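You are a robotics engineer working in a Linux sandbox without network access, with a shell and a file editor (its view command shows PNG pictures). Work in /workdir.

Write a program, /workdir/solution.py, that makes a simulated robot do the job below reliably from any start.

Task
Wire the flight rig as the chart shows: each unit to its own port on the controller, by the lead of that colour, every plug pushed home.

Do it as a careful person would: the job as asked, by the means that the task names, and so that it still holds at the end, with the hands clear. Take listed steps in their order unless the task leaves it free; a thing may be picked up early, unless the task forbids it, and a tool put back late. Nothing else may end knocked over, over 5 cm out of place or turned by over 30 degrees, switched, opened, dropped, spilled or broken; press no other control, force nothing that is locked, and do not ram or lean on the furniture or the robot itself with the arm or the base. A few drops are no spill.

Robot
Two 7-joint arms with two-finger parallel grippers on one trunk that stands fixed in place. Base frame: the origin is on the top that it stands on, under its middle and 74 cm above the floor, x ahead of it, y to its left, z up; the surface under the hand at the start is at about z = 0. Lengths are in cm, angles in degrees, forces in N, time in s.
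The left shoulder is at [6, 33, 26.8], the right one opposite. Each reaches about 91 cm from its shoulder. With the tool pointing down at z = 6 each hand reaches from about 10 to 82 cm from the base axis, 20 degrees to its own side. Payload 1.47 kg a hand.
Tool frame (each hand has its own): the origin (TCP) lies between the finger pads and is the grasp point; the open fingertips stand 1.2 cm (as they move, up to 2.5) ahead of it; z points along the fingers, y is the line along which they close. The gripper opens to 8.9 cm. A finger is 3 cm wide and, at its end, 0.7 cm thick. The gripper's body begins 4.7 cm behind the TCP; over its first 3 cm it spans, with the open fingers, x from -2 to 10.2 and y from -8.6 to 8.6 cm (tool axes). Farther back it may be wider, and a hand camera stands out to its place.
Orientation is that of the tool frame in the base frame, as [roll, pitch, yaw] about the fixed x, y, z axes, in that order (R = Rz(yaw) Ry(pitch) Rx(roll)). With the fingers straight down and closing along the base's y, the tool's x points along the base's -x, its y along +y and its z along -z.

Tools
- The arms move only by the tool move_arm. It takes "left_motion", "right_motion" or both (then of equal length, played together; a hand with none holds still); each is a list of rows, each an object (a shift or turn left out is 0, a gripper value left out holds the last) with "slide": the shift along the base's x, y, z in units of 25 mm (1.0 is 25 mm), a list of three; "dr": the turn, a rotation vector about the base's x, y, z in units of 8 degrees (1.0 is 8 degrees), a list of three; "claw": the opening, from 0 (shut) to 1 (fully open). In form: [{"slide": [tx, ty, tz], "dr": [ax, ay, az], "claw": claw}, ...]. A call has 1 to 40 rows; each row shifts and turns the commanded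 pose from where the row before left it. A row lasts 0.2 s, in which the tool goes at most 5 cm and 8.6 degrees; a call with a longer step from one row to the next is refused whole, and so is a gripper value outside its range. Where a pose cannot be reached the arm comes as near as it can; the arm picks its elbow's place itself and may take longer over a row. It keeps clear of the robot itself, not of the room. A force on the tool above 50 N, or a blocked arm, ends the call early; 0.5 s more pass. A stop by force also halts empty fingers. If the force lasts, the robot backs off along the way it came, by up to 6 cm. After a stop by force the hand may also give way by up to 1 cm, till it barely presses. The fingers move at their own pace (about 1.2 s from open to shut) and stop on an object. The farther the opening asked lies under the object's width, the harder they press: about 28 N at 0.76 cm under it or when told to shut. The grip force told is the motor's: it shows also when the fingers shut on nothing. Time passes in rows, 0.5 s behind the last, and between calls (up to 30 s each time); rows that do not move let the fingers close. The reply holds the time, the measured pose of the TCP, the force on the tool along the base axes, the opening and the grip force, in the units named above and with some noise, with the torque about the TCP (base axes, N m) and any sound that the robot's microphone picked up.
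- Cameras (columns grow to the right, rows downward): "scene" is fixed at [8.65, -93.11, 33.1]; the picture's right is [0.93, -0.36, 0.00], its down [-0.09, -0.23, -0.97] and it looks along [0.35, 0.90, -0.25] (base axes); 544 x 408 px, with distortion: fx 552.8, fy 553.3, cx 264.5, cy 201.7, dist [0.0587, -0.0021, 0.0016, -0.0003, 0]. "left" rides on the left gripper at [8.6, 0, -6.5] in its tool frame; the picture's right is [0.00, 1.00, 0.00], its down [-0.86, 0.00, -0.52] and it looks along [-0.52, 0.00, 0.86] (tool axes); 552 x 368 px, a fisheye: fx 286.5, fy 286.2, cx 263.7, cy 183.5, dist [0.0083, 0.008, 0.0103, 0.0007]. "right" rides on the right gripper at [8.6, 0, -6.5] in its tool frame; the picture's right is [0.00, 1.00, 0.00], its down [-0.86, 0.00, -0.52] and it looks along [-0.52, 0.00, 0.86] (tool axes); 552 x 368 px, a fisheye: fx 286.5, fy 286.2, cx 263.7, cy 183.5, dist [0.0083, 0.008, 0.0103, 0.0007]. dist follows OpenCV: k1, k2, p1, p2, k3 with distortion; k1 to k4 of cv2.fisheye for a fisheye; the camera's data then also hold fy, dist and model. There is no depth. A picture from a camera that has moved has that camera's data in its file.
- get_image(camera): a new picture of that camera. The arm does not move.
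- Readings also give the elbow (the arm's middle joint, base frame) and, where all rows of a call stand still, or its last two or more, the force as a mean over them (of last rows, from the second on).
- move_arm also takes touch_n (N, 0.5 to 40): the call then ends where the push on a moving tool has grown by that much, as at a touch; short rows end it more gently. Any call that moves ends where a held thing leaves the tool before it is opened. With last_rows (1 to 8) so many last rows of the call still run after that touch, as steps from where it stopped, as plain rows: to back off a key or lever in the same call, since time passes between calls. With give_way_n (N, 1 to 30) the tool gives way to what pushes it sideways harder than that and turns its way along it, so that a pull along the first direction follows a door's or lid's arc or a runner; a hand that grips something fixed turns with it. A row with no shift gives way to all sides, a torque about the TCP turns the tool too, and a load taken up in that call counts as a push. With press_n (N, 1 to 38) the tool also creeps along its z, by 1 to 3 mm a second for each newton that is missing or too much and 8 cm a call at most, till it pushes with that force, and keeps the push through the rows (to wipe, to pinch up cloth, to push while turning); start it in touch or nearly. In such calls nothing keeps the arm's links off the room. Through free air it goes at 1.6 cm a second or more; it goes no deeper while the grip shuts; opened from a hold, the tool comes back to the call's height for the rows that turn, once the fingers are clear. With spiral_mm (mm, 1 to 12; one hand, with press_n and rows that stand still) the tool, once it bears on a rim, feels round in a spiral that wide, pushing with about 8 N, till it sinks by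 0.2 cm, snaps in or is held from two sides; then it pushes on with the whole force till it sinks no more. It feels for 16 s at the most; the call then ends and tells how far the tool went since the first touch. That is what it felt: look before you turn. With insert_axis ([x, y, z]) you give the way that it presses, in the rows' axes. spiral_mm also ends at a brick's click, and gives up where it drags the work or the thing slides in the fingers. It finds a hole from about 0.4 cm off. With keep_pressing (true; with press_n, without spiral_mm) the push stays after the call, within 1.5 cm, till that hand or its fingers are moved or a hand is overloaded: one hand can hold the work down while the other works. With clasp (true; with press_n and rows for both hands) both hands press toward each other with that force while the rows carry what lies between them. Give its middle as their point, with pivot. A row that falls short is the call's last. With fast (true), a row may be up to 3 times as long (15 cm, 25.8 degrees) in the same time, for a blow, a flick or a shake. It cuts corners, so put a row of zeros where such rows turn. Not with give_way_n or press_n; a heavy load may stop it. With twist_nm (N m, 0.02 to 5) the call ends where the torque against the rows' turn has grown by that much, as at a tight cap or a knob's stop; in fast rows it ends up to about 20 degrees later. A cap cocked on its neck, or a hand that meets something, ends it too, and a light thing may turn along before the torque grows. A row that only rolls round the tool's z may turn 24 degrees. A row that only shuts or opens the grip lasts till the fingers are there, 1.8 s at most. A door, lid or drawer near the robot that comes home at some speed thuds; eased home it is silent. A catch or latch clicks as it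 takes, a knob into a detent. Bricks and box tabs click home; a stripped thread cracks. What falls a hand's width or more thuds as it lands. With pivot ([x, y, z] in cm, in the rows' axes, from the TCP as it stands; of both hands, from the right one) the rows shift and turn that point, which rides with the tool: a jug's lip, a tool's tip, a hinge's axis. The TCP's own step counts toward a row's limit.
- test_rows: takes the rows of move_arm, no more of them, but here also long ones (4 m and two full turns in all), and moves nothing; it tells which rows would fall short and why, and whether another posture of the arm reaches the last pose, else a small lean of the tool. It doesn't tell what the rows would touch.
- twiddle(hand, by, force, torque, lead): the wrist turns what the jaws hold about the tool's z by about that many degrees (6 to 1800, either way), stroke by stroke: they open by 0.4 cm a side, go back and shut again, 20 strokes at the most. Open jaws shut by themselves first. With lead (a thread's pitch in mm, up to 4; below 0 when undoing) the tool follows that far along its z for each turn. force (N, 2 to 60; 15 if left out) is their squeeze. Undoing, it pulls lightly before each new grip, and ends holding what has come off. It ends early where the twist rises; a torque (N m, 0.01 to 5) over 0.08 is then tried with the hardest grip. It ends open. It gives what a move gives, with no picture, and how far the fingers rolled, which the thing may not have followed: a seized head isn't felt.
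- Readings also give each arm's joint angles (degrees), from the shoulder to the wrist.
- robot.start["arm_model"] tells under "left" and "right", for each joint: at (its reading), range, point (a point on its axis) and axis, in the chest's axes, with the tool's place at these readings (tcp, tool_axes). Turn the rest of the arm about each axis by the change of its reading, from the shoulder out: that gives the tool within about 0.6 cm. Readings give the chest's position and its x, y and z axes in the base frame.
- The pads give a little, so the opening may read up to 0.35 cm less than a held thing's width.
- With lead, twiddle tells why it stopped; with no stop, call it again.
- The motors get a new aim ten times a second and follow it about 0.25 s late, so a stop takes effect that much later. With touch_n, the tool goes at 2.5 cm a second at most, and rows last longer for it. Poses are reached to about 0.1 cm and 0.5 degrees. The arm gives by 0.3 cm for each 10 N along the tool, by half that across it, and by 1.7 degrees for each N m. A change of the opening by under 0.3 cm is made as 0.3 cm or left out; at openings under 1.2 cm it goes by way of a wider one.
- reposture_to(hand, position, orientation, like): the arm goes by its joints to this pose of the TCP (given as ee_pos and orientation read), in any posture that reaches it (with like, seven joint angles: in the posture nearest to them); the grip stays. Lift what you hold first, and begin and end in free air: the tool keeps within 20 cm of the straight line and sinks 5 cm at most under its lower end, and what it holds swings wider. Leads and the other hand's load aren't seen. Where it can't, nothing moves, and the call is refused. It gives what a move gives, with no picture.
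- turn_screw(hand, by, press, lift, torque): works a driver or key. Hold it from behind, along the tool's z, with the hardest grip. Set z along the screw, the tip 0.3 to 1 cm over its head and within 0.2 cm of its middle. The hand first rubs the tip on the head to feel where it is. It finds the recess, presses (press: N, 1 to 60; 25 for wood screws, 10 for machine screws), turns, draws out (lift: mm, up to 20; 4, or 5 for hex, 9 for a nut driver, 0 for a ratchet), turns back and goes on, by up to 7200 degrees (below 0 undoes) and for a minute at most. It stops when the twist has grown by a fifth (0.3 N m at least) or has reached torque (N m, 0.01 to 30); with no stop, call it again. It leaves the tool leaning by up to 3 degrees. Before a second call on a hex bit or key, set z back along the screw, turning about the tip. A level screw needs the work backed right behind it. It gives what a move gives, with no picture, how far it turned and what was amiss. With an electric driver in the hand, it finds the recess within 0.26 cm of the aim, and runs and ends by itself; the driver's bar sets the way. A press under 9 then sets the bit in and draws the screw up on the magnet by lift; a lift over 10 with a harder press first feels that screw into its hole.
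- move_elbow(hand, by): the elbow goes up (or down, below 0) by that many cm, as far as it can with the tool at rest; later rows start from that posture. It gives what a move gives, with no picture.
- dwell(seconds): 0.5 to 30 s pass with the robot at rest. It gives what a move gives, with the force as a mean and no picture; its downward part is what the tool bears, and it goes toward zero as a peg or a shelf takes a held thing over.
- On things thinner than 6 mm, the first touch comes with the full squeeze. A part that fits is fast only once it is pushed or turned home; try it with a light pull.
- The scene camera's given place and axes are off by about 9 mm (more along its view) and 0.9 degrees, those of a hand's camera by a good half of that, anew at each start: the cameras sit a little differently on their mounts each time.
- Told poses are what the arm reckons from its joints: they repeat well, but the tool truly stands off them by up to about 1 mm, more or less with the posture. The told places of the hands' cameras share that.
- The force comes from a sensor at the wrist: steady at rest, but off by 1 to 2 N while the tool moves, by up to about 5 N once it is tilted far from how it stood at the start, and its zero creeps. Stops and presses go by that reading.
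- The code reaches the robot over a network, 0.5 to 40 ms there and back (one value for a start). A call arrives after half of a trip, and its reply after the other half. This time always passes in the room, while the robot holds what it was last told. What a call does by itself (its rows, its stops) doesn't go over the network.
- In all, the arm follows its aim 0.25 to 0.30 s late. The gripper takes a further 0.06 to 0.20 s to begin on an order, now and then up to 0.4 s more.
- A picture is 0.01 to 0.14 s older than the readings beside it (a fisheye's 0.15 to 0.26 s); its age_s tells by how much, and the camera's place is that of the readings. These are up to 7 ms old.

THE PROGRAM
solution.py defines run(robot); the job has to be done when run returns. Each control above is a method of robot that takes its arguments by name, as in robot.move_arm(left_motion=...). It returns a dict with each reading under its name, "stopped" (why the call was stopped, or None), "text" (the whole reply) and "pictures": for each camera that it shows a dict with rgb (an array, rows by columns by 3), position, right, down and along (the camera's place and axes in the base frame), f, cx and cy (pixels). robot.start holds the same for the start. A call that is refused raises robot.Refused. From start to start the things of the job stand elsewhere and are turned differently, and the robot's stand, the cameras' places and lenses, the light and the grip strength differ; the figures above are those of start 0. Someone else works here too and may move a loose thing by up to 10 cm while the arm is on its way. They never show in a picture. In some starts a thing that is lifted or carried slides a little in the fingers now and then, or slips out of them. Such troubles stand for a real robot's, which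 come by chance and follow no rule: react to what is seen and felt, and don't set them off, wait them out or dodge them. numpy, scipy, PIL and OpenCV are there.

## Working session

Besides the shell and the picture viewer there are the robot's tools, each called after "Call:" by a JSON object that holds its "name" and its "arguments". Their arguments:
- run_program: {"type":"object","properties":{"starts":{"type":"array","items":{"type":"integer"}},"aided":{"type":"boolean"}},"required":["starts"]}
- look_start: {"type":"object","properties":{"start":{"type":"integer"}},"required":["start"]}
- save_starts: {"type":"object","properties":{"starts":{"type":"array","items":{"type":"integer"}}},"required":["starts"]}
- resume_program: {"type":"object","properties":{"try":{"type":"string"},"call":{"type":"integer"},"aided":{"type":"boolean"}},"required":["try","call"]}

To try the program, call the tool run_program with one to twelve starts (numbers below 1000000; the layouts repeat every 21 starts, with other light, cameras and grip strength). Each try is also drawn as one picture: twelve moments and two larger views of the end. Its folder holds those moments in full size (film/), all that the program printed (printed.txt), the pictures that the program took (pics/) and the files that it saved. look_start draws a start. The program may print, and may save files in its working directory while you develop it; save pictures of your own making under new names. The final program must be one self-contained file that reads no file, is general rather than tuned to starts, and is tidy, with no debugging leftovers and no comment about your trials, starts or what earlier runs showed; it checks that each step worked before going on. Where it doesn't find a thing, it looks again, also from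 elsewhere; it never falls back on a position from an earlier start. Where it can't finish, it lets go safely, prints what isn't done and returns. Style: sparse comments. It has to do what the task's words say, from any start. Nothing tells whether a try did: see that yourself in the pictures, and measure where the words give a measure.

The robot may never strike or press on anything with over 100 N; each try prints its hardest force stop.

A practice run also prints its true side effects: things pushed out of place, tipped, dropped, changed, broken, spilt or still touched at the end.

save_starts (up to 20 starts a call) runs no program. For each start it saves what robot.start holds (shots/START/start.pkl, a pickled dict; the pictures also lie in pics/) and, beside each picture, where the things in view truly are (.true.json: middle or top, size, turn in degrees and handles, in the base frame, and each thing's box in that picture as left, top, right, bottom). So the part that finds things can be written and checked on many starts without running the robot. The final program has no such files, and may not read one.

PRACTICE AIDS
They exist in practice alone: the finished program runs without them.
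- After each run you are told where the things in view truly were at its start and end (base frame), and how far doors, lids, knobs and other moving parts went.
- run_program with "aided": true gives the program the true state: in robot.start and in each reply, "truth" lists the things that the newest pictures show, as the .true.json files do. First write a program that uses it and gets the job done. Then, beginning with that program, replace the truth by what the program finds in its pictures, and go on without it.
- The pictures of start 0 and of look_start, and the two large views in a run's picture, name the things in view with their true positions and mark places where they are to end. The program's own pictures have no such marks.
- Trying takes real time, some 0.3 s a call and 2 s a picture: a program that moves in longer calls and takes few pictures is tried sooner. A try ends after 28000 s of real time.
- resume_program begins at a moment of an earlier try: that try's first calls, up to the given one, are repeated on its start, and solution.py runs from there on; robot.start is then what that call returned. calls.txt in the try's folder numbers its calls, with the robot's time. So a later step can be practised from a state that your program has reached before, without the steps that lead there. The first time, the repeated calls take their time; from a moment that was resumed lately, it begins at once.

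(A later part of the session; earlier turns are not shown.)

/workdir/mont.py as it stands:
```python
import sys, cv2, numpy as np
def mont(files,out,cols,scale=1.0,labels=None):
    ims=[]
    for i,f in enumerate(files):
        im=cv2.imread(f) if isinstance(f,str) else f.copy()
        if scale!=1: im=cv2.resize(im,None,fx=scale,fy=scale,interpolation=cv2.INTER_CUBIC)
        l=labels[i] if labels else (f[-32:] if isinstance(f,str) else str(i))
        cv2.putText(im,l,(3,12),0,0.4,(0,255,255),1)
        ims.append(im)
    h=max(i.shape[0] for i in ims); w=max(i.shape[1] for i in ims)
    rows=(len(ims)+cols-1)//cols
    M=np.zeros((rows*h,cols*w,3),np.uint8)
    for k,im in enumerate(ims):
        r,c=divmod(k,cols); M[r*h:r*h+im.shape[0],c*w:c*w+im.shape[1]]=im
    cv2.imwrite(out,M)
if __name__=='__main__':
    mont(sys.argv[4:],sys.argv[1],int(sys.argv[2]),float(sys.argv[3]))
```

```bash
cd /workdir; head -12 runs/005_start0/printed.txt; python3 mont.py v/a.png 3 1.2 $(ls runs/005_start0/pics/*.png | grep -v 000_)
```

```text
 6.6 [33.05, 4.94, 3.23] [180.0, 0.2, 180.0] F [0.1, -0.1, 0.1] M [0.02, 0.01, 0.0] w 1.75 0.0 None []
stopped stopped in row 9 (left hand): the force on the tool changed by as much as was asked; the commanded pose now lies on the row's line, as far along as the tool got
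touch 8.9 [33.04, 4.95, 2.54] [180.0, 0.2, 180.0] F [0.2, -0.1, 0.8] M [0.0, 0.01, 0.0] w 1.75 0.0 stopped in row 9 (left hand): the force on the tool changed by as much as was asked; the commanded pose now lies on the row's line, as far along as the tool got []
 9.9 [33.04, 4.96, 2.54] [180.0, 0.2, 180.0] F [0.2, -0.1, 0.9] M [0.01, 0.0, 0.0] w 1.75 0.0 None []
 14.3 [38.46, 1.11, 2.63] [179.8, -0.2, -175.2] F [0.0, 0.0, 0.3] M [0.01, -0.01, 0.0] w 2.87 0.0 None []
[([39.9, -9.9, 0.6], -85.0, 90), ([38.9, 1.1, 0.6], -85.0, 90)]
grip 16.1 [38.46, 1.11, 2.63] [179.8, -0.2, -175.2] F [0.0, -0.1, 0.4] M [0.01, -0.02, 0.0] w 1.72 27.6 None []
[([39.9, -9.9, 0.6], -85.0, 90), ([38.9, 1.2, 0.6], -86.0, 90)]
lift 17.7 [38.38, 1.11, 6.33] [179.8, -0.2, -175.2] F [0.1, -0.1, -0.1] M [0.01, 0.0, 0.0] w 1.72 28.0 None []
[([39.9, -9.9, 0.6], -85.0, 90), ([38.8, 1.1, 4.3], -86.0, 90)]
 19.2 [40.56, 0.64, 6.37] [-179.6, 0.0, 179.5] F [0.0, 0.0, 0.0] M [0.0, 0.0, 0.0] w 1.72 28.1 None []
 20.4 [41.01, 0.72, 6.18] [179.9, 0.2, 179.0] F [-0.1, -0.1, 0.0] M [0.01, -0.02, 0.0] w 1.72 28.0 None []
```

View /workdir/v/a.png

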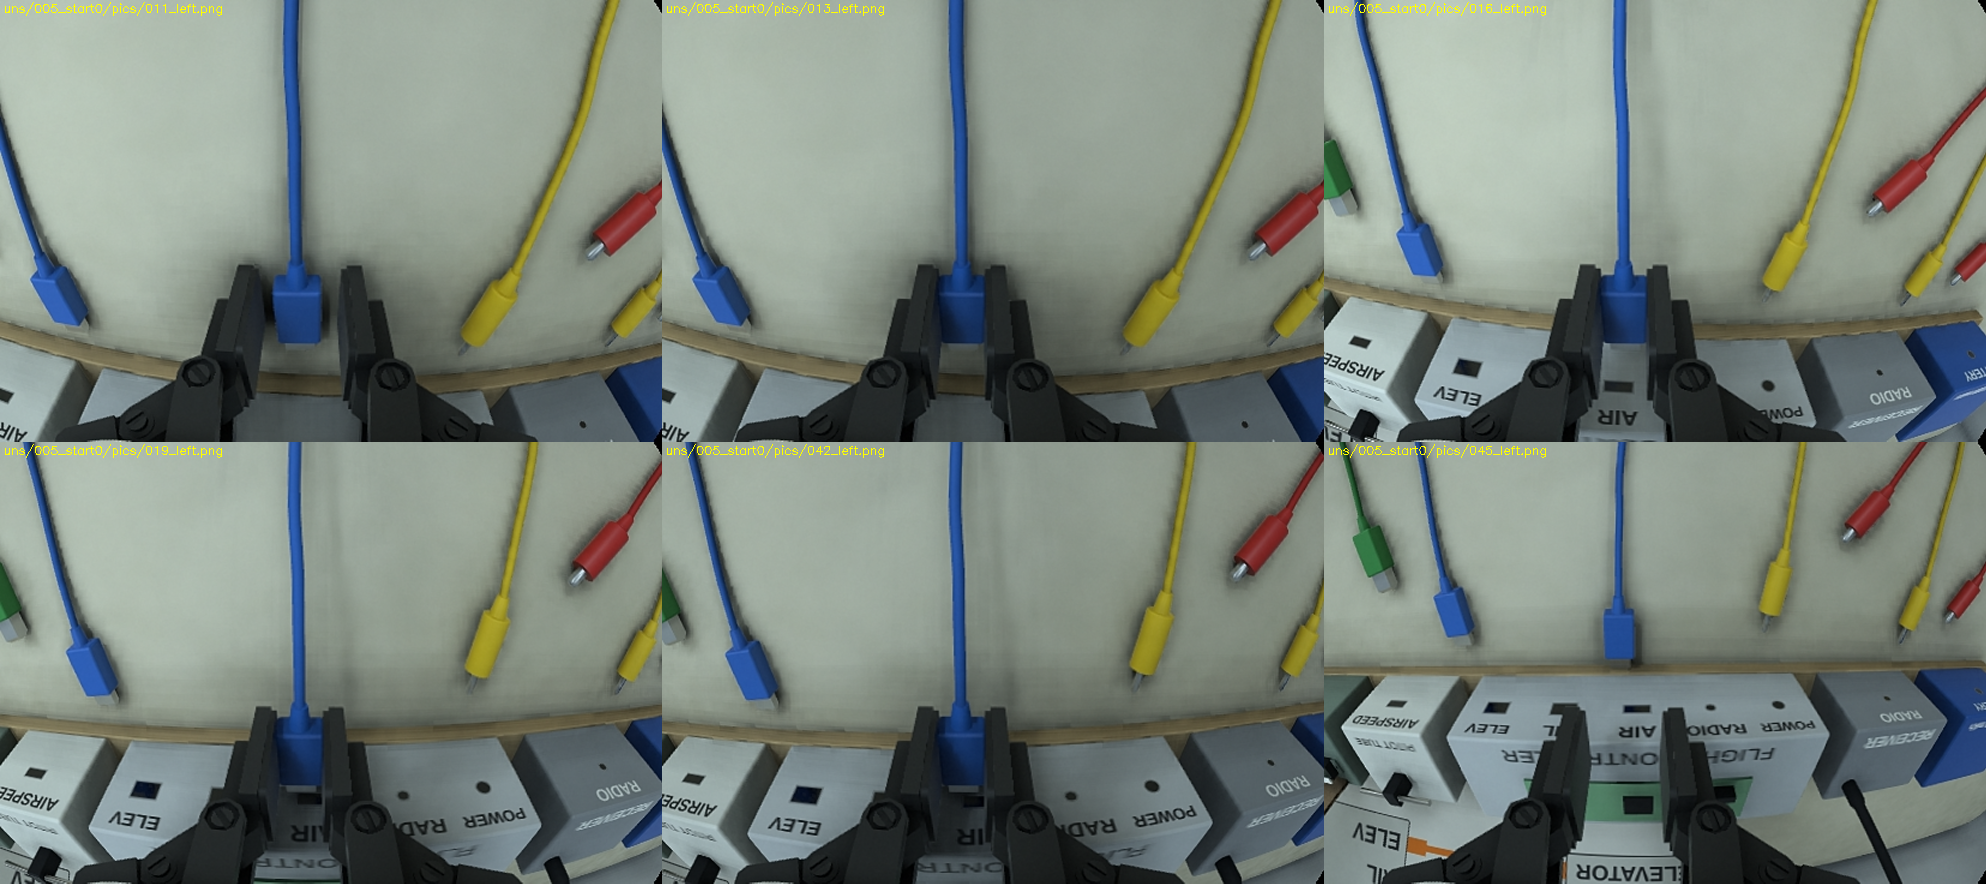

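```bash
cd /workdir; cat > explib.py <<'E'
import numpy as np, pickle, time
from scipy.spatial.transform import Rotation as Rot
DOWN=np.diag([-1.,1.,-1.])
def ori(yaw=0,tilt=0,roll=0):
    return Rot.from_euler('ZYX',[yaw,-tilt,roll],degrees=True).as_matrix()@DOWN
class Bot:
    def __init__(s,robot):
        s.r=robot; s.last=robot.start; s.log=[]
        s.cmd={h:s.pose(h) for h in ('left','right')}
    def pose(s,h):
        return np.array(s.last[h+'_ee_pos'],float), Rot.from_euler('xyz',s.last[h+'_orientation'],degrees=True).as_matrix()
    def call(s,name,**k):
        s.last=getattr(s.r,name)(**k); return s.last
    def go(s,h,p=None,R=None,claw=None,step=3.0,turn=7.,hold=1,**k):
        p0,R0=s.cmd[h]
        p=p0 if p is None else np.array(p,float); R=R0 if R is None else R
        d=p-p0
        w=Rot.from_matrix(R@R0.T).as_rotvec(degrees=True)
        n=int(max(1,np.ceil(np.linalg.norm(d)/step),np.ceil(np.linalg.norm(w)/turn)))
        row={'slide':list(d/n/2.5),'dr':list(w/n/8)}
        if claw is not None: row['claw']=claw
        rows=[row]*n+[{'slide':[0,0,0]}]*hold
        r=s.call('move_arm',**{h+'_motion':rows},**k)
        s.cmd[h]=(p,R)
        if r['stopped']: print('stopped',r['stopped']); s.cmd[h]=s.pose(h)
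        e=np.linalg.norm(s.pose(h)[0]-p)
        if e>0.3: print('off',h,p,e,r['text'][-300:])
        return r
    def look(s,h,tag=''):
        r=s.r.get_image(camera=h)
        pic=dict(r['pictures'][h])
        s.log.append({'tag':tag,'hand':h,'pic':pic,'pos':s.last.get(h+'_ee_pos'),'ori':s.last.get(h+'_orientation'),'width':s.last.get(h+'_width'),'joints':s.last.get(h+'_joint angles'),'truth':r.get('truth')})
        return r
    def save(s,name='log.pkl'):
        pickle.dump(s.log,open(name,'wb'))
def show(r,h,tag=''):
    print(tag,r['clock'],r[h+'_ee_pos'],r[h+'_orientation'],'F',r[h+'_contact_force'],'M',r[h+'_moment'],'w',r[h+'_width'],r[h+'_grip_force'],r['stopped'],[l for l in r['text'].split('\n') if l.split(':')[0] not in r or 'sound' in l or 'hear' in l])
def plugs(r,col):
    return [(t['centre'],t['yaw'],t['tilt']) for t in r['truth'] if t['name']==col+' plug']
E
cat > e3.py <<'E'
def run(robot):
    b=Bot(robot); t0=time.time()
    b.go('right',[30,-40,25],ori())
    for h,sg in (('left',1),('right',-1)):
        b.go(h,[32,sg*14,18],ori(0,30)); b.look(h,'coarse')
        y0=8 if h=='left' else -14
        for yaw,tilt,roll,dy,d,el in ((0,45,0,sg*10,17,25),(30,30,0,0,17,38),(0,30,22,-sg*4,17,38),(-30,30,0,0,17,38),(0,30,-22,sg*4,17,38),(0,45,0,-sg*8,17,25)):
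            R=ori(yaw,tilt,roll); a=np.radians(yaw); e=np.radians(el)
            cam=np.array([43.5,y0+dy,4.2])+d*np.array([-np.cos(e)*np.cos(a),-np.cos(e)*np.sin(a),np.sin(e)])
            b.go(h,cam-R@[8.6,0,-6.5],R); b.look(h,'cal')
        b.go(h,[37,y0+sg*8,9],ori()); b.look(h,'cal')
        b.go(h,[37,y0-sg*4,9],ori()); b.look(h,'cal')
        b.go(h,[33,sg*12,19],ori(0,-8)); b.look(h,'top')
        b.go(h,[33,sg*33,19],ori(0,-8)); b.look(h,'top')
        b.go(h,[30,sg*40,25],ori())
    b.save(); print(time.time()-t0)
E
cat explib.py e3.py > solution.py
```

```text
(no output)
```

Call:
{"name": "run_program", "arguments": {"starts": [0,1,2,5,6,9,11,12,13,15,17,18], "aided": true}}

```text
start 0: the program ran to its end; ended at 47 s after 47 calls; force stops 0; side effects: none; picture: runs/006_start0/film.png
truly, at the start (base frame, cm): red rig lead middle [26.2, 26.0, 0.3]; red plug middle [38.4, 25.2, 0.7], turned -123.0 degrees; red plug middle [33.9, 14.3, 0.6], turned -128.0 degrees; yellow rig lead middle [27.5, 15.7, 0.2]; yellow plug middle [39.7, 20.1, 0.7], turned -99.0 degrees; yellow plug middle [39.0, 9.0, 0.7], turned -97.0 degrees; blue rig lead middle [27.8, -5.5, 0.2]; blue plug middle [39.9, -9.9, 0.6], turned -85.0 degrees; blue plug middle [38.9, 1.1, 0.6], turned -85.0 degrees; green rig lead middle [24.9, -22.5, 0.2]; green plug middle [37.6, -25.7, 0.7], turned -79.0 degrees; green plug middle [35.5, -14.9, 0.7], turned -79.0 degrees; orange rig lead middle [26.4, -36.8, 0.2]; orange plug middle [38.2, -42.4, 0.7], turned -91.0 degrees; orange plug middle [38.3, -31.4, 0.7], turned -91.0 degrees; wiring chart middle [65.6, -13.4, 13.3], turned -92.0 degrees
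truly, at the end (base frame, cm): red rig lead middle [26.2, 26.0, 0.3]; red plug middle [38.4, 25.2, 0.7], turned -123.0 degrees; red plug middle [33.9, 14.3, 0.6], turned -128.0 degrees; yellow rig lead middle [27.5, 15.7, 0.2]; yellow plug middle [39.7, 20.1, 0.7], turned -99.0 degrees; yellow plug middle [39.0, 9.0, 0.7], turned -97.0 degrees; blue rig lead middle [27.8, -5.5, 0.2]; blue plug middle [39.9, -9.9, 0.6], turned -85.0 degrees; blue plug middle [38.9, 1.1, 0.6], turned -85.0 degrees; green rig lead middle [24.9, -22.5, 0.2]; green plug middle [37.6, -25.7, 0.7], turned -79.0 degrees; green plug middle [35.5, -14.9, 0.7], turned -79.0 degrees; orange rig lead middle [26.4, -36.8, 0.2]; orange plug middle [38.2, -42.4, 0.7], turned -91.0 degrees; orange plug middle [38.3, -31.4, 0.7], turned -91.0 degrees
64.1080687046051

start 1: the program ran to its end; ended at 47 s after 47 calls; force stops 0; side effects: none; picture: runs/006_start1/film.png
truly, at the start (base frame, cm): red rig lead middle [28.2, 40.1, 0.2]; red plug middle [40.9, 37.4, 0.7], turned -127.0 degrees; red plug middle [34.2, 28.6, 0.7], turned -127.0 degrees; yellow rig lead middle [18.5, 10.5, 0.2]; yellow plug middle [29.9, 17.4, 0.7], turned -82.0 degrees; yellow plug middle [30.8, 6.6, 0.7], turned -83.0 degrees; blue rig lead middle [38.2, 4.5, 0.5]; blue plug middle [39.3, -6.7, 0.6], turned -102.0 degrees; blue plug middle [41.6, 4.0, 0.6], turned -102.0 degrees; green rig lead middle [18.7, -1.8, 0.2]; green plug middle [28.3, -11.3, 0.7], turned -118.0 degrees; green plug middle [31.0, -1.3, 0.7], turned -115.0 degrees; orange rig lead middle [28.0, -25.3, 0.2]; orange plug middle [40.1, -30.4, 0.7], turned -88.0 degrees; orange plug middle [39.7, -19.4, 0.7],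 turned -88.0 degrees; wiring chart middle [66.2, -5.9, 13.3], turned -93.0 degrees
truly, at the end (base frame, cm): red rig lead middle [28.2, 40.1, 0.2]; red plug middle [40.9, 37.4, 0.7], turned -127.0 degrees; red plug middle [34.2, 28.6, 0.7], turned -127.0 degrees; yellow rig lead middle [18.5, 10.5, 0.2]; yellow plug middle [29.9, 17.4, 0.7], turned -82.0 degrees; yellow plug middle [30.8, 6.6, 0.7], turned -83.0 degrees; blue rig lead middle [38.2, 4.5, 0.5]; blue plug middle [39.3, -6.7, 0.6], turned -102.0 degrees; blue plug middle [41.6, 4.0, 0.6], turned -102.0 degrees; green rig lead middle [18.7, -1.8, 0.2]; green plug middle [28.3, -11.3, 0.7], turned -118.0 degrees; green plug middle [31.0, -1.3, 0.7], turned -115.0 degrees; orange rig lead middle [28.0, -25.3, 0.2]; orange plug middle [40.1, -30.4, 0.7], turned -88.0 degrees; orange plug middle [39.7, -19.4, 0.7], turned -88.0 degrees
67.453688621521

start 2: the program ran to its end; ended at 49 s after 47 calls; force stops 0; side effects: none; picture: runs/006_start2/film.png
truly, at the start (base frame, cm): red rig lead middle [15.7, 14.9, 0.3]; red plug middle [23.5, 25.3, 0.7], turned -62.0 degrees; red plug middle [28.7, 15.5, 0.7], turned -62.0 degrees; yellow rig lead middle [27.0, 15.6, 0.6]; yellow plug middle [40.3, 20.5, 0.7], turned -110.0 degrees; yellow plug middle [36.5, 10.2, 0.7], turned -110.0 degrees; blue rig lead middle [25.1, -0.7, 0.2]; blue plug middle [36.4, -7.1, 0.6], turned -91.0 degrees; blue plug middle [37.0, 3.9, 0.6], turned -94.0 degrees; green rig lead middle [21.5, -11.4, 0.3]; green plug middle [34.6, -12.0, 0.7], turned -68.0 degrees; green plug middle [30.4, -1.8, 0.7], turned -68.0 degrees; orange rig lead middle [24.4, -37.6, 0.2]; orange plug middle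 [37.1, -41.0, 0.7], turned -80.0 degrees; orange plug middle [35.2, -30.1, 0.7], turned -80.0 degrees; wiring chart middle [64.9, 0.3, 13.3], turned -88.0 degrees
truly, at the end (base frame, cm): red rig lead middle [15.7, 14.9, 0.3]; red plug middle [23.5, 25.3, 0.7], turned -62.0 degrees; red plug middle [28.7, 15.5, 0.7], turned -62.0 degrees; yellow rig lead middle [27.0, 15.6, 0.6]; yellow plug middle [40.3, 20.5, 0.7], turned -110.0 degrees; yellow plug middle [36.5, 10.2, 0.7], turned -110.0 degrees; blue rig lead middle [25.1, -0.7, 0.2]; blue plug middle [36.4, -7.1, 0.6], turned -91.0 degrees; blue plug middle [37.0, 3.9, 0.6], turned -94.0 degrees; green rig lead middle [21.5, -11.4, 0.3]; green plug middle [34.6, -12.0, 0.7], turned -68.0 degrees; green plug middle [30.4, -1.8, 0.7], turned -68.0 degrees; orange rig lead middle [24.4, -37.6, 0.2]; orange plug middle [37.1, -41.0, 0.7], turned -80.0 degrees; orange plug middle [35.2, -30.1, 0.7], turned -80.0 degrees
68.37812614440918

start 5: the program ran to its end; ended at 49 s after 47 calls; force stops 0; side effects: none; picture: runs/006_start5/film.png
truly, at the start (base frame, cm): red rig lead middle [30.6, 44.6, 0.2]; red plug middle [43.3, 47.2, 0.7], turned -104.0 degrees; red plug middle [40.7, 36.5, 0.7], turned -104.0 degrees; yellow rig lead middle [26.8, 15.6, 0.3]; yellow plug middle [39.7, 18.5, 0.7], turned -102.0 degrees; yellow plug middle [37.3, 7.7, 0.7], turned -102.0 degrees; blue rig lead middle [22.1, 12.0, 0.2]; blue plug middle [30.6, 2.3, 0.6], turned -114.0 degrees; blue plug middle [35.0, 12.3, 0.6], turned -113.0 degrees; green rig lead middle [25.7, -13.4, 0.4]; green plug middle [38.0, -15.0, 0.7], turned -68.0 degrees; green plug middle [35.9, -4.4, 0.7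], turned -68.0 degrees; orange rig lead middle [25.8, -23.8, 0.2]; orange plug middle [35.4, -32.8, 0.7], turned -109.0 degrees; orange plug middle [38.8, -22.3, 0.7], turned -109.0 degrees; wiring chart middle [65.3, -1.9, 13.3], turned -89.0 degrees
truly, at the end (base frame, cm): red rig lead middle [30.6, 44.6, 0.2]; red plug middle [43.3, 47.2, 0.7], turned -104.0 degrees; red plug middle [40.7, 36.5, 0.7], turned -104.0 degrees; yellow rig lead middle [26.8, 15.6, 0.3]; yellow plug middle [39.7, 18.5, 0.7], turned -102.0 degrees; yellow plug middle [37.3, 7.7, 0.7], turned -102.0 degrees; blue rig lead middle [22.1, 12.0, 0.2]; blue plug middle [30.6, 2.3, 0.6], turned -114.0 degrees; blue plug middle [35.0, 12.3, 0.6], turned -113.0 degrees; green rig lead middle [25.7, -13.4, 0.4]; green plug middle [38.0, -15.0, 0.7], turned -68.0 degrees; green plug middle [35.9, -4.4, 0.7], turned -68.0 degrees; orange rig lead middle [25.8, -23.8, 0.2]; orange plug middle [35.4, -32.8, 0.7], turned -109.0 degrees; orange plug middle [38.8, -22.3, 0.7], turned -109.0 degrees
72.55445623397827

start 6: the program ran to its end; ended at 48 s after 47 calls; force stops 0; side effects: none; picture: runs/006_start6/film.png
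truly, at the start (base frame, cm): red rig lead middle [14.8, 15.4, 0.2]; red plug middle [22.7, 25.7, 0.7], turned -63.0 degrees; red plug middle [27.7, 15.9, 0.7], turned -63.0 degrees; yellow rig lead middle [26.0, 7.0, 0.2]; yellow plug middle [36.5, 14.9, 0.7], turned -78.0 degrees; yellow plug middle [38.8, 4.2, 0.7], turned -78.0 degrees; blue rig lead middle [28.0, -5.9, 0.4]; blue plug middle [39.1, -12.4, 0.6], turned -93.0 degrees; blue plug middle [39.7, -1.4, 0.6], turned -93.0 degrees; green rig lead middle [17.4, -4.9, 0.2]; green plug middle [28.8, -11.4, 0.7], turned -95.0 degrees; green plug middle [29.8, -0.5, 0.7], turned -95.0 degrees; orange rig lead middle [24.4, -23.7, 0.2]; orange plug middle [36.5, -28.8, 0.7], turned -88.0 degrees; orange plug middle [36.1, -17.8, 0.7], turned -88.0 degrees; wiring chart middle [65.7, -3.0, 13.3], turned -90.0 degrees
truly, at the end (base frame, cm): red rig lead middle [14.8, 15.4, 0.2]; red plug middle [22.7, 25.7, 0.7], turned -63.0 degrees; red plug middle [27.7, 15.9, 0.7], turned -63.0 degrees; yellow rig lead middle [26.0, 7.0, 0.2]; yellow plug middle [36.5, 14.9, 0.7], turned -78.0 degrees; yellow plug middle [38.8, 4.2, 0.7], turned -78.0 degrees; blue rig lead middle [28.0, -5.9, 0.4]; blue plug middle [39.1, -12.4, 0.6], turned -93.0 degrees; blue plug middle [39.7, -1.4, 0.6], turned -93.0 degrees; green rig lead middle [17.4, -4.9, 0.2]; green plug middle [28.8, -11.4, 0.7], turned -95.0 degrees; green plug middle [29.8, -0.5, 0.7], turned -95.0 degrees; orange rig lead middle [24.4, -23.7, 0.2]; orange plug middle [36.5, -28.8, 0.7], turned -88.0 degrees; orange plug middle [36.1, -17.8, 0.7], turned -88.0 degrees
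69.03122973442078

start 9: the program ran to its end; ended at 46 s after 47 calls; force stops 0; side effects: none; picture: runs/006_start9/film.png
truly, at the start (base frame, cm): red rig lead middle [25.3, 29.9, 0.2]; red plug middle [36.2, 36.9, 0.7], turned -82.0 degrees; red plug middle [37.7, 26.0, 0.7], turned -82.0 degrees; yellow rig lead middle [17.3, 9.2, 0.3]; yellow plug middle [30.4, 10.1, 0.7], turned -111.0 degrees; yellow plug middle [26.5, -0.1, 0.7], turned -112.0 degrees; blue rig lead middle [22.1, -5.0, 0.3]; blue plug middle [35.1, -5.2, 0.6], turned -67.0 degrees; blue plug middle [30.5, 4.8, 0.6], turned -65.0 degrees; green rig lead middle [19.6, -16.0, 0.3]; green plug middle [31.6, -21.8, 0.7], turned -91.0 degrees; green plug middle [31.4, -10.9, 0.7], turned -95.0 degrees; orange rig lead middle [28.4, -34.1, 0.2]; orange plug middle [36.7, -44.3, 0.7], turned -116.0 degrees; orange plug middle [41.5, -34.4, 0.7], turned -116.0 degrees; wiring chart middle [66.7, -12.3, 13.3], turned -91.0 degrees
truly, at the end (base frame, cm): red rig lead middle [25.3, 29.9, 0.2]; red plug middle [36.2, 36.9, 0.7], turned -82.0 degrees; red plug middle [37.7, 26.0, 0.7], turned -82.0 degrees; yellow rig lead middle [17.3, 9.2, 0.3]; yellow plug middle [30.4, 10.1, 0.7], turned -111.0 degrees; yellow plug middle [26.5, -0.1, 0.7], turned -112.0 degrees; blue rig lead middle [22.1, -5.0, 0.3]; blue plug middle [35.1, -5.2, 0.6], turned -67.0 degrees; blue plug middle [30.5, 4.8, 0.6], turned -65.0 degrees; green rig lead middle [19.6, -16.0, 0.3]; green plug middle [31.6, -21.8, 0.7], turned -91.0 degrees; green plug middle [31.4, -10.9, 0.7], turned -95.0 degrees; orange rig lead middle [28.4, -34.1, 0.2]; orange plug middle [36.7, -44.3, 0.7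], turned -116.0 degrees; orange plug middle [41.5, -34.4, 0.7], turned -116.0 degrees
74.52689981460571

start 11: the program ran to its end; ended at 47 s after 47 calls; force stops 0; side effects: none; picture: runs/006_start11/film.png
truly, at the start (base frame, cm): red rig lead middle [33.9, 37.1, 0.2]; red plug middle [46.8, 36.4, 0.7], turned -118.0 degrees; red plug middle [41.6, 26.7, 0.7], turned -118.0 degrees; yellow rig lead middle [19.9, 20.0, 0.2]; yellow plug middle [33.0, 19.4, 0.7], turned -117.0 degrees; yellow plug middle [27.9, 9.6, 0.7], turned -117.0 degrees; blue rig lead middle [27.6, -12.1, 0.2]; blue plug middle [40.5, -10.9, 0.6], turned -59.0 degrees; blue plug middle [34.9, -1.5, 0.6], turned -59.0 degrees; green rig lead middle [18.2, -14.4, 0.3]; green plug middle [31.4, -14.8, 0.7], turned -69.0 degrees; green plug middle [27.0, -4.8, 0.7], turned -67.0 degrees; orange rig lead middle [22.5, -33.3, 0.2]; orange plug middle [32.2, -42.3, 0.7], turned -108.0 degrees; orange plug middle [35.5, -31.8, 0.7], turned -108.0 degrees; wiring chart middle [65.3, 1.7, 13.3], turned -86.0 degrees
truly, at the end (base frame, cm): red rig lead middle [33.9, 37.1, 0.2]; red plug middle [46.8, 36.4, 0.7], turned -118.0 degrees; red plug middle [41.6, 26.7, 0.7], turned -118.0 degrees; yellow rig lead middle [19.9, 20.0, 0.2]; yellow plug middle [33.0, 19.4, 0.7], turned -117.0 degrees; yellow plug middle [27.9, 9.6, 0.7], turned -117.0 degrees; blue rig lead middle [27.6, -12.1, 0.2]; blue plug middle [40.5, -10.9, 0.6], turned -59.0 degrees; blue plug middle [34.9, -1.5, 0.6], turned -59.0 degrees; green rig lead middle [18.2, -14.4, 0.3]; green plug middle [31.4, -14.8, 0.7], turned -69.0 degrees; green plug middle [27.0, -4.8, 0.7], turned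 -67.0 degrees; orange rig lead middle [22.5, -33.3, 0.2]; orange plug middle [32.2, -42.3, 0.7], turned -108.0 degrees; orange plug middle [35.5, -31.8, 0.7], turned -108.0 degrees
70.2984766960144

start 12: the program ran to its end; ended at 48 s after 47 calls; force stops 0; side effects: none; picture: runs/006_start12/film.png
truly, at the start (base frame, cm): red rig lead middle [29.2, 35.7, 0.2]; red plug middle [39.9, 43.0, 0.7], turned -81.0 degrees; red plug middle [41.6, 32.1, 0.7], turned -81.0 degrees; yellow rig lead middle [15.2, 13.9, 0.2]; yellow plug middle [28.0, 16.8, 0.7], turned -102.0 degrees; yellow plug middle [25.7, 6.0, 0.7], turned -103.0 degrees; blue rig lead middle [29.1, 3.9, 0.2]; blue plug middle [41.4, -0.2, 0.6], turned -83.0 degrees; blue plug middle [40.0, 10.7, 0.6], turned -83.0 degrees; green rig lead middle [24.1, -4.8, 0.3]; green plug middle [37.1, -6.5, 0.7], turned -73.0 degrees; green plug middle [33.7, 3.9, 0.7], turned -72.0 degrees; orange rig lead middle [14.6, -13.2, 0.3]; orange plug middle [23.0, -23.0, 0.7], turned -117.0 degrees; orange plug middle [27.8, -13.4, 0.7], turned -111.0 degrees; wiring chart middle [65.3, 0.6, 13.3], turned -96.0 degrees
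truly, at the end (base frame, cm): red rig lead middle [29.2, 35.7, 0.2]; red plug middle [39.9, 43.0, 0.7], turned -81.0 degrees; red plug middle [41.6, 32.1, 0.7], turned -81.0 degrees; yellow rig lead middle [15.2, 13.9, 0.2]; yellow plug middle [28.0, 16.8, 0.7], turned -102.0 degrees; yellow plug middle [25.7, 6.0, 0.7], turned -103.0 degrees; blue rig lead middle [29.1, 3.9, 0.2]; blue plug middle [41.4, -0.2, 0.6], turned -83.0 degrees; blue plug middle [40.0, 10.7, 0.6], turned -83.0 degrees; green rig lead middle [24.1, -4.8, 0.3]; green plug middle [37.1, -6.5, 0.7], turned -73.0 degrees; green plug middle [33.7, 3.9, 0.7], turned -72.0 degrees; orange rig lead middle [14.6, -13.2, 0.3]; orange plug middle [23.0, -23.0, 0.7], turned -117.0 degrees; orange plug middle [27.8, -13.4, 0.7], turned -111.0 degrees
74.43587946891785

start 13: the program ran to its end; ended at 47 s after 47 calls; force stops 0; side effects: none; picture: runs/006_start13/film.png
truly, at the start (base frame, cm): red rig lead middle [17.9, 17.9, 0.2]; red plug middle [26.4, 27.6, 0.7], turned -66.0 degrees; red plug middle [30.8, 17.5, 0.7], turned -66.0 degrees; yellow rig lead middle [18.8, -1.8, 0.3]; yellow plug middle [27.3, 8.3, 0.7], turned -65.0 degrees; yellow plug middle [32.0, -1.9, 0.7], turned -65.0 degrees; blue rig lead middle [24.9, -6.4, 0.3]; blue plug middle [31.4, -17.4, 0.6], turned -125.0 degrees; blue plug middle [37.8, -8.4, 0.6], turned -125.0 degrees; green rig lead middle [26.1, -34.5, 0.3]; green plug middle [39.2, -34.1, 0.7], turned -64.0 degrees; green plug middle [34.3, -24.3, 0.7], turned -63.0 degrees; orange rig lead middle [28.2, -44.4, 0.3]; orange plug middle [38.6, -52.4, 0.7], turned -103.0 degrees; orange plug middle [41.0, -41.6, 0.7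], turned -102.0 degrees; wiring chart middle [63.8, -17.8, 13.3], turned -92.0 degrees
truly, at the end (base frame, cm): red rig lead middle [17.9, 17.9, 0.2]; red plug middle [26.4, 27.6, 0.7], turned -66.0 degrees; red plug middle [30.8, 17.5, 0.7], turned -66.0 degrees; yellow rig lead middle [18.8, -1.8, 0.3]; yellow plug middle [27.3, 8.3, 0.7], turned -65.0 degrees; yellow plug middle [32.0, -1.9, 0.7], turned -65.0 degrees; blue rig lead middle [24.9, -6.4, 0.3]; blue plug middle [31.4, -17.4, 0.6], turned -125.0 degrees; blue plug middle [37.8, -8.4, 0.6], turned -125.0 degrees; green rig lead middle [26.1, -34.5, 0.3]; green plug middle [39.2, -34.1, 0.7], turned -64.0 degrees; green plug middle [34.3, -24.3, 0.7], turned -63.0 degrees; orange rig lead middle [28.2, -44.4, 0.3]; orange plug middle [38.6, -52.4, 0.7], turned -103.0 degrees; orange plug middle [41.0, -41.6, 0.7], turned -102.0 degrees; wiring chart middle [63.8, -17.8, 13.3], turned -92.0 degrees
59.48095202445984

start 15: the program ran to its end; ended at 46 s after 47 calls; force stops 0; side effects: none; picture: runs/006_start15/film.png
truly, at the start (base frame, cm): red rig lead middle [31.3, 40.7, 0.2]; red plug middle [44.3, 40.3, 0.7], turned -117.0 degrees; red plug middle [39.3, 30.5, 0.7], turned -117.0 degrees; yellow rig lead middle [17.2, -3.8, 0.3]; yellow plug middle [23.3, 7.9, 0.7], turned -53.0 degrees; yellow plug middle [30.0, -0.8, 0.7], turned -53.0 degrees; blue rig lead middle [27.2, 2.8, 0.2]; blue plug middle [40.0, 4.6, 0.6], turned -57.0 degrees; blue plug middle [33.9, 13.8, 0.6], turned -57.0 degrees; green rig lead middle [19.7, -21.3, 0.3]; green plug middle [32.6, -23.3, 0.7], turned -74.0 degrees; green plug middle [29.6, -12.7, 0.7], turned -74.0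 degrees; orange rig lead middle [28.6, -25.7, 0.2]; orange plug middle [41.3, -29.2, 0.7], turned -81.0 degrees; orange plug middle [39.5, -18.4, 0.7], turned -81.0 degrees; wiring chart middle [64.5, 6.1, 13.3], turned -94.0 degrees
truly, at the end (base frame, cm): red rig lead middle [31.3, 40.7, 0.2]; red plug middle [44.3, 40.3, 0.7], turned -117.0 degrees; red plug middle [39.3, 30.5, 0.7], turned -117.0 degrees; yellow rig lead middle [17.2, -3.8, 0.3]; yellow plug middle [23.3, 7.9, 0.7], turned -53.0 degrees; yellow plug middle [30.0, -0.8, 0.7], turned -53.0 degrees; blue rig lead middle [27.2, 2.8, 0.2]; blue plug middle [40.0, 4.6, 0.6], turned -57.0 degrees; blue plug middle [33.9, 13.8, 0.6], turned -57.0 degrees; green rig lead middle [19.7, -21.3, 0.3]; green plug middle [32.6, -23.3, 0.7], turned -74.0 degrees; green plug middle [29.6, -12.7, 0.7], turned -74.0 degrees; orange rig lead middle [28.6, -25.7, 0.2]; orange plug middle [41.3, -29.2, 0.7], turned -81.0 degrees; orange plug middle [39.5, -18.4, 0.7], turned -81.0 degrees
62.050894260406494

start 17: the program ran to its end; ended at 46 s after 47 calls; force stops 0; side effects: none; picture: runs/006_start17/film.png
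truly, at the start (base frame, cm): red rig lead middle [18.3, 5.6, 0.3]; red plug middle [24.4, 17.3, 0.7], turned -48.0 degrees; red plug middle [31.0, 7.8, 0.7], turned -54.0 degrees; yellow rig lead middle [24.3, 8.6, 0.5]; yellow plug middle [35.9, 13.5, 0.6], turned -94.0 degrees; yellow plug middle [36.3, 1.1, 0.6], turned -105.0 degrees; blue rig lead middle [27.0, -17.3, 0.2]; blue plug middle [40.1, -18.1, 0.6], turned -69.0 degrees; blue plug middle [35.8, -8.0, 0.6], turned -68.0 degrees; green rig lead middle [27.9, -20.7, 0.3]; green plug middle [40.6, -23.4, 0.7], turned -79.0 degrees; green plug middle [38.4, -12.6, 0.7], turned -77.0 degrees; orange rig lead middle [26.4, -38.1, 0.2]; orange plug middle [38.7, -42.5, 0.7], turned -85.0 degrees; orange plug middle [37.7, -31.6, 0.7], turned -85.0 degrees; wiring chart middle [66.4, -19.3, 13.3], turned -92.0 degrees
truly, at the end (base frame, cm): red rig lead middle [18.3, 5.6, 0.3]; red plug middle [24.4, 17.3, 0.7], turned -48.0 degrees; red plug middle [31.0, 7.8, 0.7], turned -54.0 degrees; yellow rig lead middle [24.3, 8.6, 0.5]; yellow plug middle [35.9, 13.5, 0.6], turned -94.0 degrees; yellow plug middle [36.3, 1.1, 0.6], turned -105.0 degrees; blue rig lead middle [27.0, -17.3, 0.2]; blue plug middle [40.1, -18.1, 0.6], turned -69.0 degrees; blue plug middle [35.8, -8.0, 0.6], turned -68.0 degrees; green rig lead middle [27.9, -20.7, 0.3]; green plug middle [40.6, -23.4, 0.7], turned -79.0 degrees; green plug middle [38.4, -12.6, 0.7], turned -77.0 degrees; orange rig lead middle [26.4, -38.1, 0.2]; orange plug middle [38.7, -42.5, 0.7], turned -85.0 degrees; orange plug middle [37.7, -31.6, 0.7], turned -85.0 degrees
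.0, 1.0]]
off right [ 40.56498319 -20.43494286  13.74697406] 16.10313786687407 _width: 8.87
right_grip_force: 0.1
right_joint angles: [-37.6, -63.0, 65.0, 138.6, 56.1, 80.0, 156.2]
right_elbow: [-11.0, -13.9, 42.1]
right joints allow a turn about the tool's z of: [20.0, -360.0]
chest position: [-0.02, 0.02, 26.81]
chest axes: [[1.0, 0.0, 0.0], [0.0, 1.0, 0.0], [0.0, 0.0, 1.0]]
off right [38.77008002 -6.         12.86943469] 16.117157356773028 idth: 8.87
right_grip_force: 0.0
right_joint angles: [-26.9, -63.3, 75.9, 139.0, 82.0, 58.2, 150.2]
right_elbow: [-14.5, -16.92, 41.11]
right joints allow a turn about the tool's z of: [20.0, -360.0]
chest position: [-0.02, 0.02, 26.81]
chest axes: [[1.0, 0.0, 0.0], [0.0, 1.0, 0.0], [0.0, 0.0, 1.0]]
off right [ 37. -22.   9.] 16.087187448401288 width: 8.87
right_grip_force: 0.1
right_joint angles: [-52.7, -32.2, 72.6, 140.2, 56.4, 86.3, 140.5]
right_elbow: [1.29, -18.59, 52.41]
right joints allow a turn about the tool's z of: [40.0, -330.0]
chest position: [-0.02, 0.02, 26.81]
chest axes: [[1.0, 0.0, 0.0], [0.0, 1.0, 0.0], [0.0, 0.0, 1.0]]
off right [ 37. -10.   9.] 16.136046603799826 t_width: 8.87
right_grip_force: 0.1
right_joint angles: [-59.2, -32.3, 91.9, 127.9, 65.0, 82.2, 152.9]
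right_elbow: [2.4, -16.7, 51.49]
right joints allow a turn about the tool's z of: [20.0, -340.0]
chest position: [-0.02, 0.02, 26.81]
chest axes: [[1.0, 0.0, 0.0], [0.0, 1.0, 0.0], [0.0, 0.0, 1.0]]
off right [ 33. -12.  19.] 16.098888160366855 width: 8.87
right_grip_force: 0.0
right_joint angles: [-42.5, -30.8, 68.8, 125.8, 58.6, 98.9, 162.5]
right_elbow: [-0.59, -20.29, 52.9]
right joints allow a turn about the tool's z of: [20.0, -350.0]
chest position: [-0.02, 0.02, 26.81]
chest axes: [[1.0, 0.0, 0.0], [0.0, 1.0, 0.0], [0.0, 0.0, 1.0]]
off right [ 33. -33.  19.] 16.10335058303085 dth: 8.87
right_grip_force: 0.1
right_joint angles: [-43.2, -33.7, 41.3, 138.6, 35.8, 108.4, 138.6]
right_elbow: [-1.11, -21.59, 53.41]
right joints allow a turn about the tool's z of: [90.0, -340.0]
chest position: [-0.02, 0.02, 26.81]
chest axes: [[1.0, 0.0, 0.0], [0.0, 1.0, 0.0], [0.0, 0.0, 1.0]]
off right [ 30. -40.  25.] 16.118638279954045 idth: 8.87
right_grip_force: 0.1
right_joint angles: [-43.9, -44.2, 25.0, 137.0, 25.6, 117.8, 127.2]
right_elbow: [-4.71, -19.6, 51.12]
right joints allow a turn about the tool's z of: [60.0, -360.0]
chest position: [-0.02, 0.02, 26.81]
chest axes: [[1.0, 0.0, 0.0], [0.0, 1.0, 0.0], [0.0, 0.0, 1.0]]
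61.66571021080017

start 18: the program ran to its end; ended at 48 s after 47 calls; force stops 0; side effects: none; picture: runs/006_start18/film.png
truly, at the start (base frame, cm): red rig lead middle [28.3, 29.5, 0.2]; red plug middle [38.3, 37.8, 0.7], turned -75.0 degrees; red plug middle [41.1, 27.1, 0.7], turned -75.0 degrees; yellow rig lead middle [19.2, -2.1, 0.3]; yellow plug middle [28.1, 7.5, 0.6], turned -67.0 degrees; yellow plug middle [32.3, -2.6, 0.7], turned -67.0 degrees; blue rig lead middle [23.8, 5.9, 0.2]; blue plug middle [36.7, 4.3, 0.6], turned -72.0 degrees; blue plug middle [33.3, 14.7, 0.6], turned -72.0 degrees; green rig lead middle [23.5, -15.8, 0.2]; green plug middle [31.5, -26.2, 0.7], turned -118.0 degrees; green plug middle [36.6, -16.4, 0.7], turned -118.0 degrees; orange rig lead middle [29.4, -43.3, 0.2]; orange plug middle [42.0, -47.0, 0.7], turned -81.0 degrees; orange plug middle [40.3, -36.1, 0.7], turned -82.0 degrees; wiring chart middle [64.5, -1.8, 13.3], turned -92.0 degrees
truly, at the end (base frame, cm): red rig lead middle [28.3, 29.5, 0.2]; red plug middle [38.3, 37.8, 0.7], turned -75.0 degrees; red plug middle [41.1, 27.1, 0.7], turned -75.0 degrees; yellow rig lead middle [19.2, -2.1, 0.3]; yellow plug middle [28.1, 7.5, 0.6], turned -67.0 degrees; yellow plug middle [32.3, -2.6, 0.7], turned -67.0 degrees; blue rig lead middle [23.8, 5.9, 0.2]; blue plug middle [36.7, 4.3, 0.6], turned -72.0 degrees; blue plug middle [33.3, 14.7, 0.6], turned -72.0 degrees; green rig lead middle [23.5, -15.8, 0.2]; green plug middle [31.5, -26.2, 0.7], turned -118.0 degrees; green plug middle [36.6, -16.4, 0.7], turned -118.0 degrees; orange rig lead middle [29.4, -43.3, 0.2]; orange plug middle [42.0, -47.0, 0.7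], turned -81.0 degrees; orange plug middle [40.3, -36.1, 0.7], turned -82.0 degrees
71.32027053833008
```

```bash
cd /workdir; ls runs
```

```text
002_start1
004_start0
005_start0
006_start0
006_start1
006_start11
006_start12
006_start13
006_start15
006_start17
006_start18
006_start2
006_start5
006_start6
006_start9
```

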